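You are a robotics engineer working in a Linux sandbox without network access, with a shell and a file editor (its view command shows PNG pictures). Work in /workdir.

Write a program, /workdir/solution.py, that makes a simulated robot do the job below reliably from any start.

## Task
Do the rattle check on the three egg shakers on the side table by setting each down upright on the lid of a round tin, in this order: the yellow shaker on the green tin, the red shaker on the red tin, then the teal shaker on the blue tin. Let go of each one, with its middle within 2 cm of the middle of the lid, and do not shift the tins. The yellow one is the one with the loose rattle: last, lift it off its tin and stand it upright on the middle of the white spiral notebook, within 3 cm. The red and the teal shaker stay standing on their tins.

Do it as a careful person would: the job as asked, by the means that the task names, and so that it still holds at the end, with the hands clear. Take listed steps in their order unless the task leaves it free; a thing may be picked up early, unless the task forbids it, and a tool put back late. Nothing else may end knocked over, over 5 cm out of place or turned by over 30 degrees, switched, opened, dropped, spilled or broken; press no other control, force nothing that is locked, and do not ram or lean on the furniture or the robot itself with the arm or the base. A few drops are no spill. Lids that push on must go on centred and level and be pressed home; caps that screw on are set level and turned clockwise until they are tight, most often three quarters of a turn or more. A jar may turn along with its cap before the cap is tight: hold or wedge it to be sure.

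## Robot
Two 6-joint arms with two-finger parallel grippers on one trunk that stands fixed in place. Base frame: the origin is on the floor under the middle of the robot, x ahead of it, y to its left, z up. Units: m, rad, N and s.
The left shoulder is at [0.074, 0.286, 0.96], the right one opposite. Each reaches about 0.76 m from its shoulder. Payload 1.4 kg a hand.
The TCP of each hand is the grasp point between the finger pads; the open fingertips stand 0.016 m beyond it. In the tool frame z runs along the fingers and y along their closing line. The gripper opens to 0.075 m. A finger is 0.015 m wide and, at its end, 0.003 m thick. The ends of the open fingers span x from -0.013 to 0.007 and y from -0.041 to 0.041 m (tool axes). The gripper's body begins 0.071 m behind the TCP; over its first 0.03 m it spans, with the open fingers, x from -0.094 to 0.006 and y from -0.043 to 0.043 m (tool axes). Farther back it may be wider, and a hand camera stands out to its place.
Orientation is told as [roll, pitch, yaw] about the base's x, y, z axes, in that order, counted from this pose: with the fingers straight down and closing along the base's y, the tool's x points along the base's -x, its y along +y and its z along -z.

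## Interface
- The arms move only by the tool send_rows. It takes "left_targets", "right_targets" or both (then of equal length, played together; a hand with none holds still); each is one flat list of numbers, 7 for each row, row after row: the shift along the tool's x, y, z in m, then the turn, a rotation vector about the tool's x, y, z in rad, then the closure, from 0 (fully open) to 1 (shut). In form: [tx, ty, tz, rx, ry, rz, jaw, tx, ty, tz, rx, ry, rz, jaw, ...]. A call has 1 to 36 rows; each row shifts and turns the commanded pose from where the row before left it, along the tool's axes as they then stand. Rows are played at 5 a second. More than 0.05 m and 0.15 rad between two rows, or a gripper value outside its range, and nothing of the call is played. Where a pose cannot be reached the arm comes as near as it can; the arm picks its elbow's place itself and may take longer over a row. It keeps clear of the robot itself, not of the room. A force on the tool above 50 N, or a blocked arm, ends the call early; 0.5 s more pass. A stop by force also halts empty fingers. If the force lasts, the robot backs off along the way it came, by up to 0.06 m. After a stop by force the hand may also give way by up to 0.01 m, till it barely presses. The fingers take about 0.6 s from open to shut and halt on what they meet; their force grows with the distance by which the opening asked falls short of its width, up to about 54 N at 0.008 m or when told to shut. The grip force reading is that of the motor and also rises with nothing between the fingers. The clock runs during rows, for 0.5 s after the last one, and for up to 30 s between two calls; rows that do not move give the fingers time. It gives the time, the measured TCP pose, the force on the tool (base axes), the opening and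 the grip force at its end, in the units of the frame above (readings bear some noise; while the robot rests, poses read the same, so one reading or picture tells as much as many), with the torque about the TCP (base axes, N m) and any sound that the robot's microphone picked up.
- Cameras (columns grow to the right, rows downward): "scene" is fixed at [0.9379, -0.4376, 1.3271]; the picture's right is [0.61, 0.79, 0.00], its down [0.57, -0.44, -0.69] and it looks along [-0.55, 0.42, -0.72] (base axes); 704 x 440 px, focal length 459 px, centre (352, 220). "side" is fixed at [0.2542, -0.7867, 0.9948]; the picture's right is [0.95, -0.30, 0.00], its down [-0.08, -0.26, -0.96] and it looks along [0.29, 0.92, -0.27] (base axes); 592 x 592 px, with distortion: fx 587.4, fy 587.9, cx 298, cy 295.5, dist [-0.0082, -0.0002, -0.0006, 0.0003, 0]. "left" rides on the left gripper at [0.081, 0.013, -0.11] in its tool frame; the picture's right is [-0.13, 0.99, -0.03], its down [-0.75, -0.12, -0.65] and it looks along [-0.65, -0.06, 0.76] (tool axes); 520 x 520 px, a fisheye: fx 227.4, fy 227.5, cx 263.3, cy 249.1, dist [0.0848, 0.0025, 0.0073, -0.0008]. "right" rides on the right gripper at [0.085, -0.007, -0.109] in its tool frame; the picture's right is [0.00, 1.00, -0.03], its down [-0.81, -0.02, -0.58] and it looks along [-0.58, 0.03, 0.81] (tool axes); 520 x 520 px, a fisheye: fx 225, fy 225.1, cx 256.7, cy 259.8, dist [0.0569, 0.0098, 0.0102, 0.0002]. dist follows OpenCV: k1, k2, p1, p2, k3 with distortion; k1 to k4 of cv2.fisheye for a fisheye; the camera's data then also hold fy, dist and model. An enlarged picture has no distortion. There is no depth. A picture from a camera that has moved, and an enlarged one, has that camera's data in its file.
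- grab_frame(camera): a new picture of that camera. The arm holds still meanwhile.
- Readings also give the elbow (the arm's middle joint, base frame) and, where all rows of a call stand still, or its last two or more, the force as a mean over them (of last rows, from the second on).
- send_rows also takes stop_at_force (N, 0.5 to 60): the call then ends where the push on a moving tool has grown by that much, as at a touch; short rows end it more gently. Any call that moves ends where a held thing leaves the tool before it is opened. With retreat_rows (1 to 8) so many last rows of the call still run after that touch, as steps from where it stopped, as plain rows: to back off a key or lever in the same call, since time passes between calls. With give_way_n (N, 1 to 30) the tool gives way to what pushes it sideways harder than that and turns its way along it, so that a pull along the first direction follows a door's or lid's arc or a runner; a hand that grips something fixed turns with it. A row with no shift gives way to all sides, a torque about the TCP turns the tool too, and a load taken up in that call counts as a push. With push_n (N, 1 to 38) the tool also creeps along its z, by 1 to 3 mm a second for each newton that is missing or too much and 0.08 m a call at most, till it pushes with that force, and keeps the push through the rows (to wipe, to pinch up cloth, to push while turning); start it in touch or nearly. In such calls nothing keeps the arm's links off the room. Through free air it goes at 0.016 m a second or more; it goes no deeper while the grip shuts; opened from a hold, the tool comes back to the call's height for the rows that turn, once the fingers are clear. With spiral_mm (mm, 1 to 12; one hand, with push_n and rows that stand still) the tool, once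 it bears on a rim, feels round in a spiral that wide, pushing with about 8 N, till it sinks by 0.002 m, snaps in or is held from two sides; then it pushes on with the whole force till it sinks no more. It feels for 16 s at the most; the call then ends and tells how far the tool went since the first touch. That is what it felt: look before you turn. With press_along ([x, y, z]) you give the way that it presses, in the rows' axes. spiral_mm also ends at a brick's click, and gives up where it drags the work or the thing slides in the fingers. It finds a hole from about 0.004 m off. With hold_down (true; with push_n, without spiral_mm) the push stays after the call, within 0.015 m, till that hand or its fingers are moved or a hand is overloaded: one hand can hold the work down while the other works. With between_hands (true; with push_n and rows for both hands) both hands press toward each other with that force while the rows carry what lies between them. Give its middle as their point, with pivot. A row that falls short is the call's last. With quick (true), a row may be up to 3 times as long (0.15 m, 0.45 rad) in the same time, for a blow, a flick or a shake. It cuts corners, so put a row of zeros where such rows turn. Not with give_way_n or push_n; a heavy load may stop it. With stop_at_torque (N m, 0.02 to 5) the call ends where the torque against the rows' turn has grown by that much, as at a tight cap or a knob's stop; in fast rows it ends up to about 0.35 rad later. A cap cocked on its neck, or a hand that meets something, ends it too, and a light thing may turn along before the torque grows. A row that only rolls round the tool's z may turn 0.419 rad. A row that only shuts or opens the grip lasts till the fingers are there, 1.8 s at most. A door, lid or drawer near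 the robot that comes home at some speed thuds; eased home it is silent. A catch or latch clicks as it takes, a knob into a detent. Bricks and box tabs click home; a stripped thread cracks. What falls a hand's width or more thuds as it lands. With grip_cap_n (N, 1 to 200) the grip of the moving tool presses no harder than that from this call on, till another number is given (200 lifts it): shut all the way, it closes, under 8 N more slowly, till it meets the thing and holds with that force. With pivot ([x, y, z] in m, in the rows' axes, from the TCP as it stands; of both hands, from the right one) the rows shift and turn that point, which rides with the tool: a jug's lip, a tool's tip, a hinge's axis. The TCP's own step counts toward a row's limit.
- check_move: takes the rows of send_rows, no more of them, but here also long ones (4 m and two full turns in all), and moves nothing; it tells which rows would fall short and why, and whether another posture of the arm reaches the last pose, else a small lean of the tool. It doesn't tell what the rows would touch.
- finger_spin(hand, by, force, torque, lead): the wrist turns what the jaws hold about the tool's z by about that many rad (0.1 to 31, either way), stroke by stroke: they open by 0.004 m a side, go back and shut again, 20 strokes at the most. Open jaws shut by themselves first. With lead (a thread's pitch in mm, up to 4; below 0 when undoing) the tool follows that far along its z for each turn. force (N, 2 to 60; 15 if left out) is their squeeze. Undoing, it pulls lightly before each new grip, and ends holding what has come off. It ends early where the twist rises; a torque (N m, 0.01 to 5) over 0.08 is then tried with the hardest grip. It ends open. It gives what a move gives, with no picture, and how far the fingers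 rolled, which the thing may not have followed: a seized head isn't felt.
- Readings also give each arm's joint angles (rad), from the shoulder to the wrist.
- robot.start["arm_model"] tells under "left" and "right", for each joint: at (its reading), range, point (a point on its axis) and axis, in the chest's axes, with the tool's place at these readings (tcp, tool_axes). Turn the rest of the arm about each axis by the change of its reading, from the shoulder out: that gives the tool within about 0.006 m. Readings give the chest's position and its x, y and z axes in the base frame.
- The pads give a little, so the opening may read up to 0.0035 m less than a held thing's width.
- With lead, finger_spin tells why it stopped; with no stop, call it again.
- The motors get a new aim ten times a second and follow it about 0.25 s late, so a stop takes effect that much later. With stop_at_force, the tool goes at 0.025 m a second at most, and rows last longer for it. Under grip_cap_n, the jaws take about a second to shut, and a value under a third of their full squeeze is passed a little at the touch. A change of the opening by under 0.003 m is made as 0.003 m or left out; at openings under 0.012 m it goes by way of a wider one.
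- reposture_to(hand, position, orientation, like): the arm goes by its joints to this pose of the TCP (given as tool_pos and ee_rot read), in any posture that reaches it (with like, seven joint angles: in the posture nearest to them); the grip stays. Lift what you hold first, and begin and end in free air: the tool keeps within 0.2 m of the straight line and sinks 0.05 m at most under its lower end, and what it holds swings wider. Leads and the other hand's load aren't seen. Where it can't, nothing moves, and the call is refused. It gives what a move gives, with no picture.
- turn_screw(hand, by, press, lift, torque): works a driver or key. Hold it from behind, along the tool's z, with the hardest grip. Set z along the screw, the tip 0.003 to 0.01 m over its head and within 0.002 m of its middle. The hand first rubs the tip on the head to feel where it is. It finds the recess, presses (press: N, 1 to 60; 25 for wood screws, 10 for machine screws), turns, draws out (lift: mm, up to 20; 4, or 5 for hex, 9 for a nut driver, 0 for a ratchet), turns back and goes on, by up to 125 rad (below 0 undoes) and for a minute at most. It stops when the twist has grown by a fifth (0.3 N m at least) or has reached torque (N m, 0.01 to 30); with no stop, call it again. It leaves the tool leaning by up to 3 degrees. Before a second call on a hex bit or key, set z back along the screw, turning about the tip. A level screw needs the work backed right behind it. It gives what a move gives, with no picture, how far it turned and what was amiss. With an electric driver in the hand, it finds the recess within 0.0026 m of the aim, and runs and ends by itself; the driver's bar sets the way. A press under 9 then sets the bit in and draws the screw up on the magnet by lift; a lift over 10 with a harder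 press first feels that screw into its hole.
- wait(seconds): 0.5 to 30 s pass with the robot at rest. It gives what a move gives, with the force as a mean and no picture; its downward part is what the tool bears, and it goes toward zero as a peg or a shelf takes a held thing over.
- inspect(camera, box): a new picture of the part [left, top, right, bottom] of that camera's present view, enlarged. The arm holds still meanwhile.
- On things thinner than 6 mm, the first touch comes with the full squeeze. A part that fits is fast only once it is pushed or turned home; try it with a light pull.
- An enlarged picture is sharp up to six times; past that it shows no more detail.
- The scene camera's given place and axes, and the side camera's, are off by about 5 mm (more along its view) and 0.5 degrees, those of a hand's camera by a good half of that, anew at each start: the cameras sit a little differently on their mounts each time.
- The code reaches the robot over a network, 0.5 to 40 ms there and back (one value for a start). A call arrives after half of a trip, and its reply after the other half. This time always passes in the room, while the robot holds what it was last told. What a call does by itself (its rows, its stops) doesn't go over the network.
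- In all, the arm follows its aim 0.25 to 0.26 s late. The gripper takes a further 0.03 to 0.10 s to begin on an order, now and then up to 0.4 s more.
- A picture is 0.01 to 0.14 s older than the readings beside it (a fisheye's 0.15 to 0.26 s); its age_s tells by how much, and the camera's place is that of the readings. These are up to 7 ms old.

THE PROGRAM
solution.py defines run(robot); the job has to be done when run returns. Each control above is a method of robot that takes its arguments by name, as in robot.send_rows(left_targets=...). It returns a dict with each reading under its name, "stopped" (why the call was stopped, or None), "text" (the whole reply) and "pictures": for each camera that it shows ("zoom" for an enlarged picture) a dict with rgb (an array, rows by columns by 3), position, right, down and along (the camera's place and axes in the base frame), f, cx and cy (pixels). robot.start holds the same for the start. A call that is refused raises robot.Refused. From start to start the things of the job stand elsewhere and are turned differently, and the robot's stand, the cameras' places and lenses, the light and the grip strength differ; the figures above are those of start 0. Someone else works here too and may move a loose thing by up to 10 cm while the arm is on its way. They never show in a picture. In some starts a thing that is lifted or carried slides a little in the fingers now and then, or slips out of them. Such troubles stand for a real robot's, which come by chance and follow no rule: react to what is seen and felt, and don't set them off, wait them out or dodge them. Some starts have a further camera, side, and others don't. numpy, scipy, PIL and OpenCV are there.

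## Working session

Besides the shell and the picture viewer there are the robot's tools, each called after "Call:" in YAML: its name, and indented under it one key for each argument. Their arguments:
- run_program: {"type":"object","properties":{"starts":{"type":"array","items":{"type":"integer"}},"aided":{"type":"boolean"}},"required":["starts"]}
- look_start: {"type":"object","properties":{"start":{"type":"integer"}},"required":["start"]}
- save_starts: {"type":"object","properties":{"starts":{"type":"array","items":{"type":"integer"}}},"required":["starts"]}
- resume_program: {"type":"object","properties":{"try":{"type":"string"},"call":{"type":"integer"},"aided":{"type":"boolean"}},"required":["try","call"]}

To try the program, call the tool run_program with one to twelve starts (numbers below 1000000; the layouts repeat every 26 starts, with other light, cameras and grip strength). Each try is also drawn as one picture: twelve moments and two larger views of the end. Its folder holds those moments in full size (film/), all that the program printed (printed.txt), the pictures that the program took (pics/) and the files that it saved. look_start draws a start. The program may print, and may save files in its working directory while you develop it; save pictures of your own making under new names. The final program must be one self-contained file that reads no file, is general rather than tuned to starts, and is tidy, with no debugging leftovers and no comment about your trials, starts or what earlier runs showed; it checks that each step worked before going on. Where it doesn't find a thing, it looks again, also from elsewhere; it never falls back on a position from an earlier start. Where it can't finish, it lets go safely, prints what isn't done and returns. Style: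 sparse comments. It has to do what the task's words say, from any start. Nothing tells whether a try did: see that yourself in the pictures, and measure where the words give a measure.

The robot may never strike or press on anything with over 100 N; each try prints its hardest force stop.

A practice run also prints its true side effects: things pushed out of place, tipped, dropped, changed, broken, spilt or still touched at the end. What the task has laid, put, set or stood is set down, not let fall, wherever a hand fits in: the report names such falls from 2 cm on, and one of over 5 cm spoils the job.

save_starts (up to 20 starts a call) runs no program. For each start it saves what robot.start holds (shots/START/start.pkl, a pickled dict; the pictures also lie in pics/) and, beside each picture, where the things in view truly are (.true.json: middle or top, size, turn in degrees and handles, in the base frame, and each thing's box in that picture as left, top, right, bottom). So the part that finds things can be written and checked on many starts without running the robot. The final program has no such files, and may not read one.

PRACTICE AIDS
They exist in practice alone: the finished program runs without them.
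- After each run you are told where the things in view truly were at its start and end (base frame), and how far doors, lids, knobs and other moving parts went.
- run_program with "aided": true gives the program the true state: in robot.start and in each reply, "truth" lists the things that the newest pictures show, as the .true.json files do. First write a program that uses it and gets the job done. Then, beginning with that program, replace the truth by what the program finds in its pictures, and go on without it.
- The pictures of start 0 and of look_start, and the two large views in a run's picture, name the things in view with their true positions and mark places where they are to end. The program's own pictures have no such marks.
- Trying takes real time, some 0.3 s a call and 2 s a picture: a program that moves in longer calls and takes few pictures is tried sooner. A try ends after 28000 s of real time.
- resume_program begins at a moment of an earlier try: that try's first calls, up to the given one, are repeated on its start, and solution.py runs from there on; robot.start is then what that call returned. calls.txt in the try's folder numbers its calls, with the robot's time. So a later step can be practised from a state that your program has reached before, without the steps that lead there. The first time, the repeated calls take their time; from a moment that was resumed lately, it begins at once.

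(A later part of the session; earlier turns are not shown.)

```bash
cd /workdir && cat src/b_vision.py
```

```text
# Shapes at scale 1, as (radius, height) rings about a shaker's middle and a lid's top.
EGG_RADIUS, EGG_HEIGHT = 0.022, 0.056
TIN_RADIUS, TIN_HEIGHT = 0.030, 0.022
BOOK_SIZE = np.array([0.163, 0.228, 0.012])
EGG_RINGS = [(0.009, -0.028), (0.0189, -0.0188), (0.022, -0.0035), (0.0197, 0.0128),
             (0.0105, 0.026), (0.001, 0.028)]
LID_RINGS = [(0.0295, -0.009), (0.0295, -0.001), (0.0287, 0.0)]
PRINTED_RING = 0.0244
HUES = {"red": (-25, 14), "yellow": (33, 68), "green": (80, 155), "teal": (158, 205), "blue": (203, 260)}
EGGS = ["yellow shaker", "red shaker", "teal shaker"]
TINS = ["green tin", "red tin", "blue tin"]
BOOK, TABLE = "notebook", "table"
SIDES, FIXED_CAMERAS = ("left", "right"), ("scene", "side")
NEAREST = 0.06

Sighting = namedtuple("Sighting", "trust view ray angle")


def frame_about(axis, hint):
    """Rows: a first direction square to hint, a second one toward hint, and axis."""
    first = np.cross(hint, axis)
    if np.linalg.norm(first) < 1e-4:
        first = np.cross(np.eye(3)[np.argmin(np.abs(axis))], axis)
    first = unit(first)
    return np.array([first, np.cross(axis, first), axis])


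def ring_points(rings, axis, count=32):
    angle = np.linspace(0, 2 * np.pi, count, endpoint=False)
    points = [np.c_[r * np.cos(angle), r * np.sin(angle), np.full(count, z)] for r, z in rings]
    return np.concatenate(points) @ frame_about(axis, axis)


def hue_sat_val(rgb):
    flat = np.ascontiguousarray(rgb, np.float32).reshape(-1, 1, 3)
    hue, sat, val = np.moveaxis(cv2.cvtColor(flat, cv2.COLOR_RGB2HSV).reshape(rgb.shape), -1, 0)
    return (hue + 60) % 360 - 60, sat, val


def colour_match(rgb, colour, wood_hue):
    """0 to 1 for each pixel. Red and yellow are told from the wood by the wood's own hue."""
    hue, sat, val = hue_sat_val(rgb)
    low, high = HUES[colour]
    if colour == "red":
        low, high, soft, least = -45, wood_hue - 9, 5, 0.50
    elif colour == "yellow":
        low, high, soft, least = wood_hue + 8, 74, 5, 0.52
    else:
        low, high, soft, least = low - 10, high + 5, 12, 0.24
    inside = np.clip(0.5 + np.minimum(hue - low, high - hue) / soft, 0, 1)
    return inside * np.clip(0.5 + (sat - least) / 0.12, 0, 1) * np.clip((sat * val - 5) / 6, 0, 1)


class View:
    """One picture with its lens. Points are in the camera's own axes."""

    def __init__(self, picture, source=None):
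        self.source = source
        self.tool = self.mount = self.jacobian = None
        self.rgb = cv2.GaussianBlur(np.asarray(picture["rgb"], np.float32), (0, 0), 0.7)
        self.size = np.array(self.rgb.shape[1::-1])
        self.position = np.array(picture["position"], float)
        axes = np.array([picture["right"], picture["down"], picture["along"]], float).T
        self.axes = Rotation.from_matrix(axes).as_matrix()
        self.f = np.array([picture["f"], picture.get("fy", picture["f"])], float)
        self.centre = np.array([picture["cx"], picture["cy"]]) - 0.5
        self.fisheye = picture.get("model") == "fisheye"
        self.dist = np.r_[picture.get("dist", []), np.zeros(5)][:5]

    def bend(self, angle):
        return angle * np.polyval(np.r_[self.dist[3::-1], 1], angle**2)

    def pixels(self, points):
        flat, depth = points[..., :2], points[..., 2:]
        if self.fisheye:
            off = np.linalg.norm(flat, axis=-1, keepdims=True) + 1e-12
            return flat / off * self.bend(np.arctan2(off, depth)) * self.f + self.centre
        flat = flat / np.maximum(depth, 1e-3)
        return flat * self.stretch(flat) * self.f + self.centre

    def stretch(self, flat):
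        square = np.minimum(np.sum(flat**2, -1, keepdims=True), 1.5)
        return np.polyval([self.dist[4], self.dist[1], self.dist[0], 1], square)

    def rays(self, pixels):
        seen = (np.asarray(pixels, float) - self.centre) / self.f
        if self.fisheye:
            off = np.linalg.norm(seen, axis=-1, keepdims=True) + 1e-12
            table = np.linspace(0, 1.7, 200)
            angle = np.interp(off, self.bend(table), table)
            return np.concatenate([seen / off * np.sin(angle), np.cos(angle)], -1)
        flat = seen
        for _ in range(4):
            flat = seen / self.stretch(flat)
        return unit(np.concatenate([flat, np.ones_like(flat[..., :1])], -1))

    def shows(self, points, border=2):
        pixels = self.pixels(points)
        inside = np.all((pixels > border) & (pixels < self.size - 1 - border), -1)
        return inside & (unit(points)[..., 2] > 0.42)

    def sample(self, points):
        pixels = np.clip(self.pixels(points), -10, 5000).astype(np.float32)
        grid = pixels.reshape(len(pixels), -1, 2)
        return cv2.remap(self.rgb, grid, None, cv2.INTER_LINEAR).reshape(points.shape)


def wood_hue_in(rgb, fallback=23.0):
    hue, sat, val = hue_sat_val(rgb)
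    wood = (hue > 10) & (hue < 37) & (sat > 0.55) & (val > 25)
    if wood.mean() < 0.02:
        return fallback
    order = np.argsort(hue[wood])
    weight = np.cumsum(((sat * val)[wood] ** 2)[order])
    return float(hue[wood][order][np.searchsorted(weight, weight[-1] / 2)])


def blob_seeds(view, name):
    """Rough places, at scale 1, of the blobs that have the thing's colour."""
    radius = EGG_RADIUS if name in EGGS else TIN_RADIUS
    colour = name.split()[0]
    smooth = cv2.GaussianBlur(view.rgb, (0, 0), 1.0)
    wood_hue = wood_hue_in(smooth[::3, ::3])
    seeds = []
    for shift in {"red": (-3, 1), "yellow": (2, 7)}.get(colour, (0,)):
        mask = (colour_match(smooth, colour, wood_hue + shift) > 0.6).astype(np.uint8)
        mask = cv2.morphologyEx(mask, cv2.MORPH_CLOSE, np.ones((3, 3) if name in EGGS else (5, 5)))
        mask = cv2.morphologyEx(mask, cv2.MORPH_OPEN, np.ones((3, 3)))
        blobs = cv2.findContours(mask, cv2.RETR_EXTERNAL, cv2.CHAIN_APPROX_NONE)[0]
        for blob in sorted(blobs, key=cv2.contourArea, reverse=True)[:12]:
            area = cv2.contourArea(blob)
            if area < 50 or area < 0.6 * cv2.contourArea(cv2.convexHull(blob)):
                continue
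            rim = view.rays(cv2.convexHull(blob)[:, 0])
            frame = frame_about(unit(rim.mean(0)), UP)
            flat = rim @ frame.T
            middle, size = cv2.minEnclosingCircle((1000 * flat[:, :2] / flat[:, 2:]).astype(np.float32))
            size *= 0.00085 if name in EGGS else 0.00103
            found = [(unit(np.r_[middle, 1000] @ frame), size)]
            if name in EGGS:
                x, y, w, h = cv2.boundingRect(blob)
                filled = cv2.drawContours(np.zeros((h + 2, w + 2), np.uint8), [blob], 0, 1, -1, offset=(1 - x, 1 - y))
                _, width, _, (u, v) = cv2.minMaxLoc(cv2.distanceTransform(filled, cv2.DIST_L2, 5))
                here, beside = view.rays([[x + u - 1, y + v - 1], [x + u - 1 + width, y + v - 1]])
                found.append((here, 1.03 * np.linalg.norm(here - beside)))
            for ray, size in found:
                seed = ray * radius / size
                if NEAREST < radius / size < 2.6 and not any(alike(seed, s, 0.3 * radius, 0.12) for s in seeds):
                    seeds.append(seed)
    return seeds


def alike(a, b, across, deeper):
    far_a, far_b = np.linalg.norm(a), np.linalg.norm(b)
    return np.linalg.norm(a / far_a - b / far_b) * far_a < across and abs(np.log(far_a / far_b)) < deeper


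def outward_normals(loop):
    normals = unit(np.roll(loop, -1, 0) - np.roll(loop, 1, 0) + 1e-12)[:, ::-1] * [1, -1]
    return normals * np.sign(np.sum(normals * loop))


def strongest(response, offsets, scope):
    """Offset and height of each row's peak; a peak out of scope has no height."""
    peak = np.argmax(response * np.exp(-0.5 * (offsets / (1.5 * scope)) ** 2), 1)
    return offsets[peak], response[np.arange(len(peak)), peak] * (np.abs(offsets[peak]) < scope)


class Outline:
    """A thing's outline in a view: fitted to the colours first, then to the edges."""

    COUNT = 56

    def __init__(self, view, name, place, up, axis=None):
        self.view, self.name, self.colour = view, name, name.split()[0]
        self.place, self.up, self.axis = np.array(place, float), up, up if axis is None else axis
        self.radius = EGG_RADIUS if name in EGGS else TIN_RADIUS
        self.body = ring_points(EGG_RINGS if name in EGGS else LID_RINGS, self.axis)
        self.ring = self.support = self.purity = self.match = 0.0
        self.right_colour = False
        self.trace()
        around = view.sample(self.lift(self.points[:, None] * np.linspace(1.5, 3, 6)[:, None]))
        self.wood_hue = wood_hue_in(around, None) or wood_hue_in(view.rgb[::6, ::6])
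        self.close_up = view.fisheye and self.far < 0.225
        self.elevation = -up @ self.frame[2]
        if self.close_up:
            self.search(0.025, 16)
        if self.close_up or (self.search(0.0625) > 0.2 and self.search(0.0225) > 0.25):
            for _ in range(3):
                self.fit_edges()
            self.judge_inside()

    def trace(self):
        self.far = np.linalg.norm(self.place)
        self.frame = frame_about(self.place / self.far, self.axis)
        flat = self.flatten(self.body)
        hull = flat[cv2.convexHull((flat * 1000).astype(np.float32), returnPoints=False)[:, 0]]
        hull = np.r_[hull, hull[:1]]
        length = np.r_[0, np.cumsum(np.linalg.norm(np.diff(hull, axis=0), axis=1))]
        at = np.linspace(0, length[-1], self.COUNT, endpoint=False)
        self.points = np.c_[np.interp(at, length, hull[:, 0]), np.interp(at, length, hull[:, 1])]
        self.normals = outward_normals(self.points)
        self.design = np.c_[self.normals, np.sum(self.normals * self.points, 1) / self.radius]
        ends = self.view.pixels(self.lift(np.array([[0, 0], [0.001, 0], [0, 0.001]])))
        self.pixel = 0.001 / max(np.linalg.norm(ends[1:] - ends[0], axis=1).mean(), 1e-3)

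    def flatten(self, body):
        points = (self.place + body) @ self.frame.T
        return points[:, :2] / np.maximum(points[:, 2:], 0.01) * self.far

    def lift(self, flat):
        return self.place + flat @ self.frame[:2]

    def across(self, offsets):
        points = self.lift(self.points[:, None] + offsets[:, None] * self.normals[:, None])
        return self.view.sample(points), self.view.shows(points)

    def shift(self, change):
        self.place = self.lift(change[:2]) / (1 + change[2] / self.radius)
        self.trace()

    def sharpness(self, offsets):
        """Near the hand a shaker lies in shadow, and its rim shows by sharpness more than by colour."""
        along = self.normals[:, None, ::-1] * [1, -1] * self.pixel
        flat = self.points[:, None] + offsets[:, None] * self.normals[:, None]
        steps = [flat + out * self.pixel * self.normals[:, None] for out in (-3.8, -1.8, -1, 1, 1.8, 3.8)]
        rgb = np.mean([[self.view.sample(self.lift(at + k * along)) for k in (-1.7, 0, 1.7)] for at in steps], 1)
        before, here, after = np.sqrt(rgb[1::2] + 10) - np.sqrt(rgb[::2] + 10)
        peak = np.linalg.norm(here, axis=2) + 1e-6
        return peak - np.clip(np.maximum(np.sum(before * here, 2), np.sum(after * here, 2)) / peak, 0, peak)

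    def search(self, fineness, reach=8):
        step = fineness * self.radius
        band = int(np.clip(round(max(0.14 * self.radius, 2 * self.pixel) / step), 2, 14))
        span = int(1.5 * reach) + 8
        rgb, seen = self.across(np.arange(-span - band, span + band + 1) * step)
        own = colour_match(rgb, self.colour, self.wood_hue)
        if self.close_up:
            own += 0.5 * (1 - own) * np.clip((36 - rgb.max(2)) / 16, 0, 1)
        if self.name in TINS and self.elevation < 0.4:
            own[self.normals[:, 1] > 0.6] = 0  # seen so flat, a lid mirrors the room
        total = np.cumsum(own, 1) / band
        drop = 2 * total[:, band:-band] - total[:, :-2 * band] - total[:, 2 * band:]
        proof = drop = np.maximum(drop, -0.2) * seen[:, 2 * band:]
        moves = np.mgrid[-reach:reach + 1, -reach:reach + 1, -5:6].reshape(3, -1).T
        if self.close_up:
            sharp = self.sharpness((np.arange(-span, span + 1) + 0.5) * step)
            proof = cv2.dilate(drop, np.ones((1, 5)), anchor=(4, 0)) - 2 / (1 + (sharp / 0.22) ** 1.5)
        index = np.clip(np.floor(moves @ self.design.T).astype(int) + span, 0, 2 * span)
        score = proof[np.arange(self.COUNT), index].mean(1) - self.close_up * 0.008 * moves[:, 2] ** 2
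        if self.close_up and self.name in TINS:
            design, ridge = self.printed_ring((np.arange(-span - 2, span + 3) + 0.5) * step, 2)
            score += 1.5 * np.clip(ridge / 0.08, 0, 1)[np.arange(self.COUNT), np.floor(moves @ design.T).astype(int) + span].mean(1)
        best = np.argmax(score)
        self.shift(moves[best] * step)
        self.match = drop[np.arange(self.COUNT), index[best]].mean()
        return self.match

    def rim_edges(self, offsets, scope):
        if self.close_up:
            miss, strength = strongest(self.sharpness(offsets), offsets, scope)
            return self.design, miss, np.clip(strength / 0.16 - 0.6, 0, 1)
        rgb, seen = self.across(offsets)
        inner = self.across(-scope * np.array([0.8, 1.2, 1.7, 2.1]))[0]
        own = colour_match(inner, self.colour, self.wood_hue).max(1)
        contrast = rgb[:, -4:].mean(1) - rgb[:, 2:6].mean(1) + 1e-6
        if self.name in TINS:
            paint = np.percentile(inner.reshape(-1, 3), 35, axis=0)
            white = unit(1.6 * paint.max() * np.array([1, 0.93, 0.82]) - paint + 1e-6)
            contrast -= np.outer(contrast @ white, white) * (0.85 if self.radius < 25 * self.pixel else 0)
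        slope = np.sum((rgb[:, 4:] - rgb[:, :-4]) * unit(contrast)[:, None], 2)
        miss, strength = strongest(slope, offsets[2:-2], scope)
        return self.design, miss, np.clip(strength / 4 - 0.3, 0, 1) * (own > 0.4) * seen.all(1)

    def printed_ring(self, offsets, flank):
        """How much paler than its flanks each offset from the lid's printed ring is."""
        flat = self.flatten(ring_points([(PRINTED_RING, 0)], self.axis, self.COUNT))
        normals = outward_normals(flat)
        points = self.lift(flat[:, None] + offsets[:, None] * normals[:, None])
        rgb = self.view.sample(points)
        pale = rgb.min(-1) / (np.median(rgb.max(-1)) + 5)
        ridge = pale[:, flank:-flank] - np.maximum(pale[:, 2 * flank:], pale[:, :-2 * flank])
        shown = self.view.shows(points).all(1, keepdims=True) & (self.elevation * self.radius > 3 * self.pixel)
        return np.c_[normals, np.sum(normals * flat, 1) / self.radius], ridge * shown

    def ring_edges(self, offsets, scope):
        design, ridge = self.printed_ring(offsets, 5)
        miss, strength = strongest(ridge, offsets[5:-5], scope)
        return design, miss, np.clip(strength / 0.03 - 0.4, 0, 1)

    def fit_edges(self):
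        grain = max(self.pixel, 0.02 * self.radius)
        scope = max(2.2 * grain, 0.09 * self.radius)
        offsets = np.arange(-scope - 1.5 * grain, scope + 1.6 * grain, grain / 3)
        parts = [self.rim_edges(offsets, scope)]
        if self.name in TINS:
            parts.append(self.ring_edges(offsets, scope))
        design, miss, trust = map(np.concatenate, zip(*parts))
        change = np.zeros(3)
        for width in (2.0, 1.2, 0.8, 0.6, 0.6):
            error = (miss - design @ change) / grain
            weight = trust / (1 + (error / width) ** 2) ** 2
            normal = design.T @ (design * weight[:, None]) + 0.05 * np.eye(3)
            change = np.linalg.solve(normal, design.T @ (weight * miss))
        fits = trust * np.exp(-0.5 * (error / 0.9) ** 2)
        self.support, self.ring = fits[:self.COUNT].mean(), fits[self.COUNT:].sum() / self.COUNT
        spread = np.linalg.inv(normal) * (1.2 * grain) ** 2
        self.spread = spread + np.diag([0.0004, 0.0004, 0.007 * self.radius + 0.25 * self.pixel]) ** 2
        self.shift(change)

    def judge_inside(self):
        middle = self.points.mean(0)
        points = self.lift(middle + (self.points - middle)[:, None] * np.sqrt(np.linspace(0.02, 0.75, 14))[:, None])
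        rgb = self.view.sample(points)
        self.purity = colour_match(rgb, self.colour, self.wood_hue).mean()
        hue, sat, _ = hue_sat_val(rgb)
        low, high = HUES[self.colour]
        vivid = np.percentile(sat, 70) > {"red": 0.6, "yellow": 0.62, "teal": 0.42}.get(self.colour, 0.28)
        self.right_colour = vivid and low < np.median(hue[sat >= np.median(sat)]) < high
        if self.name == "red shaker":
            lid = Outline(self.view, "red tin", self.place * TIN_RADIUS / EGG_RADIUS, self.up)
            self.ring = lid.ring if alike(lid.place, self.place, 0.014, 0.6) else 0.0

    @property
    def merit(self):
        return self.support + self.match + (self.ring if self.name in TINS else 0)

    @property
    def clear(self):
        """Good enough to say by itself that the thing is there."""
        if self.name in TINS:
            return self.right_colour and self.support > 0.5 and self.match > 0.5 and self.ring > 0.5
        good = self.merit > 1.15 if self.close_up else self.merit > 1.32 and self.support > 0.66
        return good and self.likely and self.right_colour and self.match > 0.55 and self.purity > 0.75

    @property
    def likely(self):
        """Good enough where the thing is expected anyway."""
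        if self.name in TINS and self.close_up:
            return self.elevation > 0.15 and self.support + self.match / 2 + self.ring / 4 > 0.62 and self.purity > 0.25
        if self.name in TINS:
            return self.elevation > 0.35 and self.support > 0.35 and self.match > 0.38 and self.purity > 0.4
        if self.close_up:
            return self.ring < 0.5 and self.support + self.match / 2 > 0.58
        return self.ring < 0.5 and self.right_colour and self.support > 0.5 and self.match > 0.42 and self.purity > 0.75


FINGER_EDGE = np.array([[-0.035, 0.0387, -0.021], [-0.008, 0.0381, 0.017], [0.0073, 0.0394, 0.017],
                        [0.006, 0.046, -0.0115], [0.006, 0.0573, -0.039]])


def seat_camera(view, place, axes):
    """The hand camera's place in the tool, corrected so that the open fingers' edges fit."""
    points, ahead = [], []
    for edge in (FINGER_EDGE, FINGER_EDGE * [1, -1, 1]):
        for a, b, count in zip(edge, edge[1:], (9, 4, 8, 9)):
            points.append(a + np.outer((np.arange(count) + 0.5) / count, b - a))
            ahead.append(points[-1] + 0.001 * unit(b - a))
    points, ahead = np.concatenate(points), np.concatenate(ahead)
    normals = unit(view.pixels((ahead - place) @ axes) - view.pixels((points - place) @ axes))[:, ::-1] * [1, -1]
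    shade = np.log(view.rgb + 15)
    for step in (0.0015, 0.0003):
        places = place + step * np.mgrid[-6:7, -6:7, -6:7].reshape(3, -1).T
        pixels = view.pixels((points - places[:, None]) @ axes)
        one, other = (cv2.remap(shade, (pixels + n).astype(np.float32), None, cv2.INTER_LINEAR)
                      for n in (normals, -normals))
        place = places[np.argmax(np.sqrt(np.linalg.norm(one - other, axis=2) + 0.02).mean(1))]
    return place


class TopView:
    """A picture redrawn from above on a level plane."""

    def __init__(self, view, camera, middle, half, cell):
        self.eye, axes = camera
        self.cell, self.corner, self.height = cell, middle[:2] - half, middle[2]
        steps = np.arange(-half, half, cell)
        self.xy = middle[:2] + np.stack(np.meshgrid(steps, steps), -1)
        points = (np.dstack([self.xy, np.full(self.xy.shape[:2], middle[2])]) - self.eye) @ axes
        self.rgb, self.seen = view.sample(points), view.shows(points)

    def at(self, layer, xy):
        column, row = np.moveaxis(np.clip(np.rint((xy - self.corner) / self.cell), 0, len(layer) - 1).astype(int), -1, 0)
        return layer[row, column]

    def wood(self):
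        hue, sat, val = hue_sat_val(cv2.GaussianBlur(self.rgb, (0, 0), 1))
        return self.seen & (np.abs(hue - wood_hue_in(self.rgb)) < 9) & (sat > 0.56) & (val > 14)


def fit_book(top, size, reach):
    """Score, middle and turn of the written page within reach of the top view's middle."""
    plain = cv2.medianBlur(top.rgb.astype(np.uint8), 7).astype(np.float32)
    _, sat, val = hue_sat_val(plain)
    paper = np.clip((0.52 - sat) / 0.1, 0, 1) * np.clip((val - 30) / 20, 0, 1) * top.seen
    grey = top.rgb.mean(2)
    ink = (grey < 0.8 * cv2.morphologyEx(grey, cv2.MORPH_CLOSE, np.ones((7, 7)))) * cv2.erode(paper, np.ones((3, 3)))
    shade, wood = np.log(plain + 10), top.wood()
    window = (int(0.7 * size[0] / top.cell),) * 2
    inside = np.clip(cv2.blur(ink, window) / 0.08, 0, 1) * cv2.blur(paper - 3.0 * wood, window)

    along = np.linspace(-0.85, 0.85, 9)
    normals = np.repeat([[1.0, 0], [0, 1], [-1, 0], [0, -1]], len(along), 0)
    border = (normals + normals[:, ::-1] * np.tile(along, 4)[:, None]) * size[:2] / 2

    def best(middles, angles, band):
        results = []
        for angle in angles:
            spin = turn([0, 0, angle])[:2, :2]
            edge, out = middles[:, None] + border @ spin.T, normals @ spin.T
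            flank = np.maximum(np.sum((top.eye[:2] - edge) * out, 2), 0) * size[2] / (top.eye[2] - top.height)
            inner, deeper, outer = edge - band * out, edge - (band + 0.012) * out, edge + (band + flank[..., None]) * out
            step = np.linalg.norm(top.at(shade, inner) - top.at(shade, outer), axis=2)
            step -= np.linalg.norm(top.at(shade, inner) - top.at(shade, deeper), axis=2)
            proof = np.clip(step / 0.5, 0, 1) * top.at(paper, inner) - top.at(wood, inner)
            proof = np.where(top.at(top.seen, outer) & top.at(top.seen, deeper), proof, 0.25).mean(1)
            score = proof * np.clip(top.at(wood, outer).mean(1) / 0.12, 0.3, 1)
            near_best = score > score.max() - 0.004
            results.append((score.max(), middles[near_best & (distance(middles, middles[np.argmax(score)]) < 0.012)].mean(0), angle))
        return max(results, key=lambda result: result[0])

    hopeful = (inside > 0.35) & (distance(top.xy, top.xy.mean((0, 1))) < reach)
    middles = top.xy[::3, ::3][hopeful[::3, ::3]]
    if not len(middles):
        return 0.0, None, None
    _, middle, angle = best(middles, np.radians(np.arange(0, 180, 4)), 0.008)
    fine = middle + 0.002 * np.mgrid[-5:6, -5:6].reshape(2, -1).T
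    return best(fine, angle + np.radians(np.arange(-4, 5)), 0.005)
```

```bash
cd /workdir && ls runs/012_start25 && grep -v "^   book\|take lack\|   held" runs/012_start25/notes.txt | sed -n '/DONE (.red/,$p' | cut -c1-260 | head -90
```

```text
calls.txt
film
film.png
notes.txt
pics
printed.txt
rec.pkl
solution.py
DONE ('red shaker', 'red tin')
PLAN teal shaker blue tin None [0. 0. 1.] left cost 0.0 tilt 38 place tilt 38 [-3.2  0.   0.2]
   route 0.2 [array([0.641, 0.017, 0.126]), array([0.489, 0.303, 0.117]), array([0.489, 0.303, 0.117])]
  [52 t70.2] look ts?,rs?,ys,gt?,bt z103 off [ 2.  2. -1.] dh-0.3 sc 1.027 1.054 | egg [0.49, 0.301, 0.637] tilt 0 up 0.5
  [54 t72.2] look ts,ys z83 off [ 3.  2. -0.] dh-0.5 sc 1.028 1.055 | egg [0.49, 0.301, 0.637] tilt 0 up 0.5
  [56 t74.1] look ys?,ts? z54 off [3. 2. 0.] dh-0.9 sc 1.029 1.055 | egg [0.49, 0.301, 0.637] tilt 0 up 0.5
  [58 t75.8] look ys?,ts z37 off [2. 2. 0.] dh-1.2 sc 1.029 1.056 | egg [0.49, 0.301, 0.637] tilt 0 up 0.5
  [60 t77.4] look ts?,ys? z27 off [1. 2. 1.] dh-1.5 sc 1.029 1.056 | egg [0.49, 0.301, 0.637] tilt 0 up 0.5
  [62 t81.1] look ys? z28 off [2. 2. 1.] dh-1.5 sc 1.029 1.056 | egg [0.49, 0.302, 0.637] tilt 0 up 0.5 est-true [ 1.4  1.  -2.6] esttilt 0
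   route 1.9 [array([0.49 , 0.303, 0.075]), array([0.598, 0.206, 0.075]), array([0.598, 0.206, 0.069])]
   !! cut short stopped in row 6 (left hand): the held thing left the tool; the commanded pose is now the measured one ['ow 6 (left hand): the held thing left the tool; the commanded pose is now the measured one'] [-0.0889  0.0853  0.0019]
SETBACK the arm did not get where it should
   misfit scene blue tin 91 False False
   misfit scene teal shaker 31 True False
  [67 t87.9] all rs?,ts,ys,rt,gt?,bt,nn z147 off [ 1.  3. -0.] dh-2.2 sc 1.031 1.057 | egg [0.49, 0.248, 0.629] tilt 99 up -7.5
   attitude ['scene', 'left'] [-0.41 -0.71  0.57] fit 0.59 flipped 0.42 upright 0.39
  [68 t87.9] found rs?,ys,rt,gt?,bt,nn,ts? z147 off [ 1.  3. -0.] dh-2.2 sc 1.031 1.057 | egg [0.49, 0.248, 0.629] tilt 99 est tilt 55 on table err [-1.8  6.2  3.1] up -7.5
PLAN teal shaker table [0.4817 0.2965] [0. 0. 1.] left cost 0.9 tilt 15 place tilt 40 [-3.3  0.   0.2]
   route 0.4 [array([0.509, 0.293, 0.147]), array([0.49 , 0.257, 0.118]), array([0.49 , 0.257, 0.118])]
  [70 t100.1] look ts?,rt? z120 off [ 3. -1. -4.] dh-2.4 sc 1.031 1.057 | egg [0.49, 0.248, 0.629] tilt 99 up -7.5
  [72 t102.1] look rt?,bt? z90 off [ 3. -3. -4.] dh-2.4 sc 1.031 1.057 | egg [0.49, 0.248, 0.629] tilt 99 up -7.5
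SETBACK the teal shaker is no longer where it was
   misfit scene blue tin 85 False False
  [75 t104.5] all ts?,rt,ys,gt?,bt?,nn z139 off [ 4. -2. -3.] dh-2.4 sc 1.031 1.056 | egg [0.49, 0.248, 0.629] tilt 99 up -7.5
   attitude ['scene', 'left'] [ 0.1  -0.16 -0.98] fit 0.74 flipped 0.55 upright 0.57
  [76 t104.5] found rt,ys,gt?,bt?,nn,ts z139 off [ 4. -3. -4.] dh-2.5 sc 1.032 1.057 | egg [0.49, 0.248, 0.629] tilt 99 est tilt 169 on table err [ 2.1  9.9 -8. ] up -7.5
PLAN teal shaker table [0.4417 0.0265] [0.5 0.9 0. ] left cost 9.0 tilt 41 place tilt 42 [ 4.2  0.  10.4]
  park right [ 0.2988 -0.276   0.9999]
   route 0.2 [array([ 0.318, -0.189,  0.305]), array([ 0.299, -0.276,  0.395]), array([ 0.299, -0.276,  0.395])]
   route inf None
SETBACK the arm did not get where it should
   misfit scene blue tin 93 False False
  [79 t126.8] all ts,rs?,rt,ys,gt?,bt?,nn z139 off [ 4. -3. -4.] dh-2.6 sc 1.033 1.057 | egg [0.49, 0.248, 0.629] tilt 99 up -7.5
   attitude ['scene', 'left'] [ 0.12 -0.11 -0.99] fit 0.75 flipped 0.57 upright 0.56
  [80 t126.8] found rs?,rt,ys,gt?,bt?,nn,ts z139 off [ 3. -4. -4.] dh-2.7 sc 1.034 1.058 | egg [0.49, 0.248, 0.629] tilt 99 est tilt 170 on table err [ 2.1  9.9 -7.9] up -7.5
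PLAN teal shaker table [0.4417 0.0265] [0.5 0.9 0. ] left cost 9.6 tilt 44 place tilt 42 [ 4.2  0.  10.4]
   route inf None
SETBACK the arm did not get where it should
   misfit scene blue tin 92 False False
  [82 t126.8] all ts,rt,ys,gt?,nn z138 off [ 3. -4. -5.] dh-2.8 sc 1.035 1.058 | egg [0.49, 0.248, 0.629] tilt 99 up -7.5
   attitude ['scene', 'left'] [ 0.12 -0.11 -0.99] fit 0.72 flipped 0.57 upright 0.54
  [83 t126.8] found rt,ys,gt?,nn,ts z138 off [ 3. -4. -5.] dh-2.9 sc 1.036 1.058 | egg [0.49, 0.248, 0.629] tilt 99 est tilt 170 on table err [ 2.   9.8 -7.9] up -7.5
PLAN teal shaker table [0.4417 0.0265] [0.5 0.9 0. ] left cost 9.3 tilt 44 place tilt 42 [ 4.2  0.  10.4]
   route inf None
SETBACK the arm did not get where it should
   misfit scene blue tin 94 False False
  [85 t126.8] all ts,rt,ys,gt?,nn z138 off [ 3. -4. -5.] dh-2.9 sc 1.036 1.058 | egg [0.49, 0.248, 0.629] tilt 99 up -7.5
   attitude ['scene', 'left'] [ 0.11 -0.12 -0.99] fit 0.73 flipped 0.55 upright 0.52
  [86 t126.8] found rt,ys,gt?,nn,ts z138 off [ 3. -4. -5.] dh-3.0 sc 1.037 1.058 | egg [0.49, 0.248, 0.629] tilt 99 est tilt 171 on table err [ 1.8  9.4 -7.6] up -7.5
PLAN teal shaker table [0.4417 0.0265] [0.5 0.9 0. ] left cost 8.6 tilt 43 place tilt 42 [ 4.2  0.  10.4]
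   route inf None
SETBACK the arm did not get where it should
   misfit scene blue tin 87 False False
  [88 t126.8] all ts,rt,ys,gt?,nn z138 off [ 3. -4. -6.] dh-3.0 sc 1.037 1.058 | egg [0.49, 0.248, 0.629] tilt 99 up -7.5
   attitude ['scene', 'left'] [ 0.1  -0.16 -0.98] fit 0.73 flipped 0.53 upright 0.54
  [89 t126.8] found rt,ys,gt?,nn,ts z137 off [ 3. -5. -6.] dh-3.0 sc 1.037 1.058 | egg [0.49, 0.248, 0.629] tilt 99 est tilt 169 on table err [ 1.8  8.7 -6.9] up -7.5
PLAN teal shaker table [0.4417 0.0265] [0.5 0.9 0. ] left cost 7.9 tilt 41 place tilt 42 [ 4.2  0.  10.4]
   route inf None
SETBACK the arm did not get where it should
   misfit scene blue tin 92 False False
  [91 t126.8] all ts,rs?,rt,ys,gt?,nn z137 off [ 3. -5. -6.] dh-3.0 sc 1.038 1.058 | egg [0.49, 0.248, 0.629] tilt 99 up -7.5
   attitude ['scene', 'left'] [ 0.09  0.   -1.  ] fit 0.71 flipped 0.59 upright 0.55
  [92 t126.8] found rs?,rt,ys,gt?,nn,ts z137 off [ 3. -5. -6.] dh-3.1 sc 1.038 1.058 | egg [0.49, 0.248, 0.629] tilt 99 est tilt 175 on table err [ 1.6  9.2 -6.3] up -7.5
PLAN teal shaker table [0.4417 0.0265] [0.5 0.9 0. ] left cost 23.0 tilt 49 place tilt 42 [ 4.2  0.  10.4]
   route inf None
SETBACK the arm did not get where it should
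   misfit scene blue tin 95 False False
  [94 t126.8] all ts,rs?,rt,ys,gt?,bt?,nn z137 off [ 3. -5. -6.] dh-3.1 sc 1.039 1.059 | egg [0.49, 0.248, 0.629] tilt 99 up -7.5
   attitude ['scene', 'left'] [ 0.1  -0.16 -0.98] fit 0.74 flipped 0.54 upright 0.54
  [95 t126.8] found rs?,rt,ys,gt?,bt?,nn,ts z137 off [ 3. -5. -6.] dh-3.1 sc 1.039 1.059 | egg [0.49, 0.248, 0.629] tilt 99 est tilt 169 on table err [ 1.8  8.4 -6.7] up -7.5
PLAN teal shaker table [0.4417 0.0265] [0.5 0.9 0. ] left cost 7.8 tilt 41 place tilt 42 [ 4.2  0.  10.4]
   route inf None
SETBACK the arm did not get where it should
   misfit scene blue tin 70 False False
  [97 t126.8] all ts,rs?,rt,ys,gt?,nn z137 off [ 3. -5. -6.] dh-3.1 sc 1.039 1.059 | egg [0.49, 0.248, 0.629] tilt 99 up -7.5
   attitude ['scene', 'left'] [ 0.1   0.08 -0.99] fit 0.71 flipped 0.62 upright 0.57
  [98 t126.8] found rs?,rt,ys,gt?,nn,ts z137 off [ 3. -6. -6.] dh-3.2 sc 1.039 1.059 | egg [0.49, 0.248, 0.629] tilt 99 est tilt 172 on table err [ 1.7  8.2 -5.9] up -7.5
PLAN teal shaker table [0.4417 0.0265] [0.5 0.9 0. ] left cost 19.5 tilt 44 place tilt 42 [ 4.2  0.  10.4]
   route 6.2 [array([0.486, 0.254, 0.137]), array([0.49, 0.26, 0.12]), array([0.49, 0.26, 0.12])]
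  [100 t268.4] look ts?,ys,bt z128 off [5. 2. 2.] dh-2.7 sc 1.037 1.058 | egg [0.49, 0.248, 0.629] tilt 99 up -7.5
  [102 t270.3] look ts?,ys,bt? z100 off [5. 4. 3.] dh-2.5 sc 1.037 1.058 | egg [0.49, 0.248, 0.629] tilt 99 up -7.5
  [104 t272.2] look ts?,ys,bt? z67 off [4. 6. 3.] dh-2.4 sc 1.037 1.058 | egg [0.49, 0.248, 0.629] tilt 99 up -7.5
SETBACK there is no room to take the teal shaker so
   misfit scene blue tin 102 False False
  [107 t274.6] all ts,rs?,ys,gt?,rt,bt,nn z143 off [5. 6. 5.] dh-2.3 sc 1.037 1.058 | egg [0.49, 0.248, 0.629] tilt 99 up -7.5
   attitude ['scene', 'left'] [ 0.11 -0.12 -0.99] fit 0.72 flipped 0.48 upright 0.45
  [108 t274.6] found rs?,ys,gt?,rt,bt,nn,ts z142 off [6. 5. 4.] dh-2.5 sc 1.037 1.058 | egg [0.49, 0.248, 0.629] tilt 99 est tilt 171 on table err [ 1.   6.4 -5. ] up -7.5
PLAN teal shaker table [0.4417 0.0265] [0.5 0.9 0. ] left cost 12.8 tilt 43 place tilt 43 [ 4.2  0.  10.4]
   route 1.9 [array([0.486, 0.261, 0.142]), array([0.489, 0.251, 0.12 ]), array([0.489, 0.251, 0.12 ])]
  [110 t303.3] look ts?,bt z120 off [-4. -0. -2.] dh-2.3 sc 1.036 1.056 | egg [0.49, 0.248, 0.629] tilt 99 up -7.5
```

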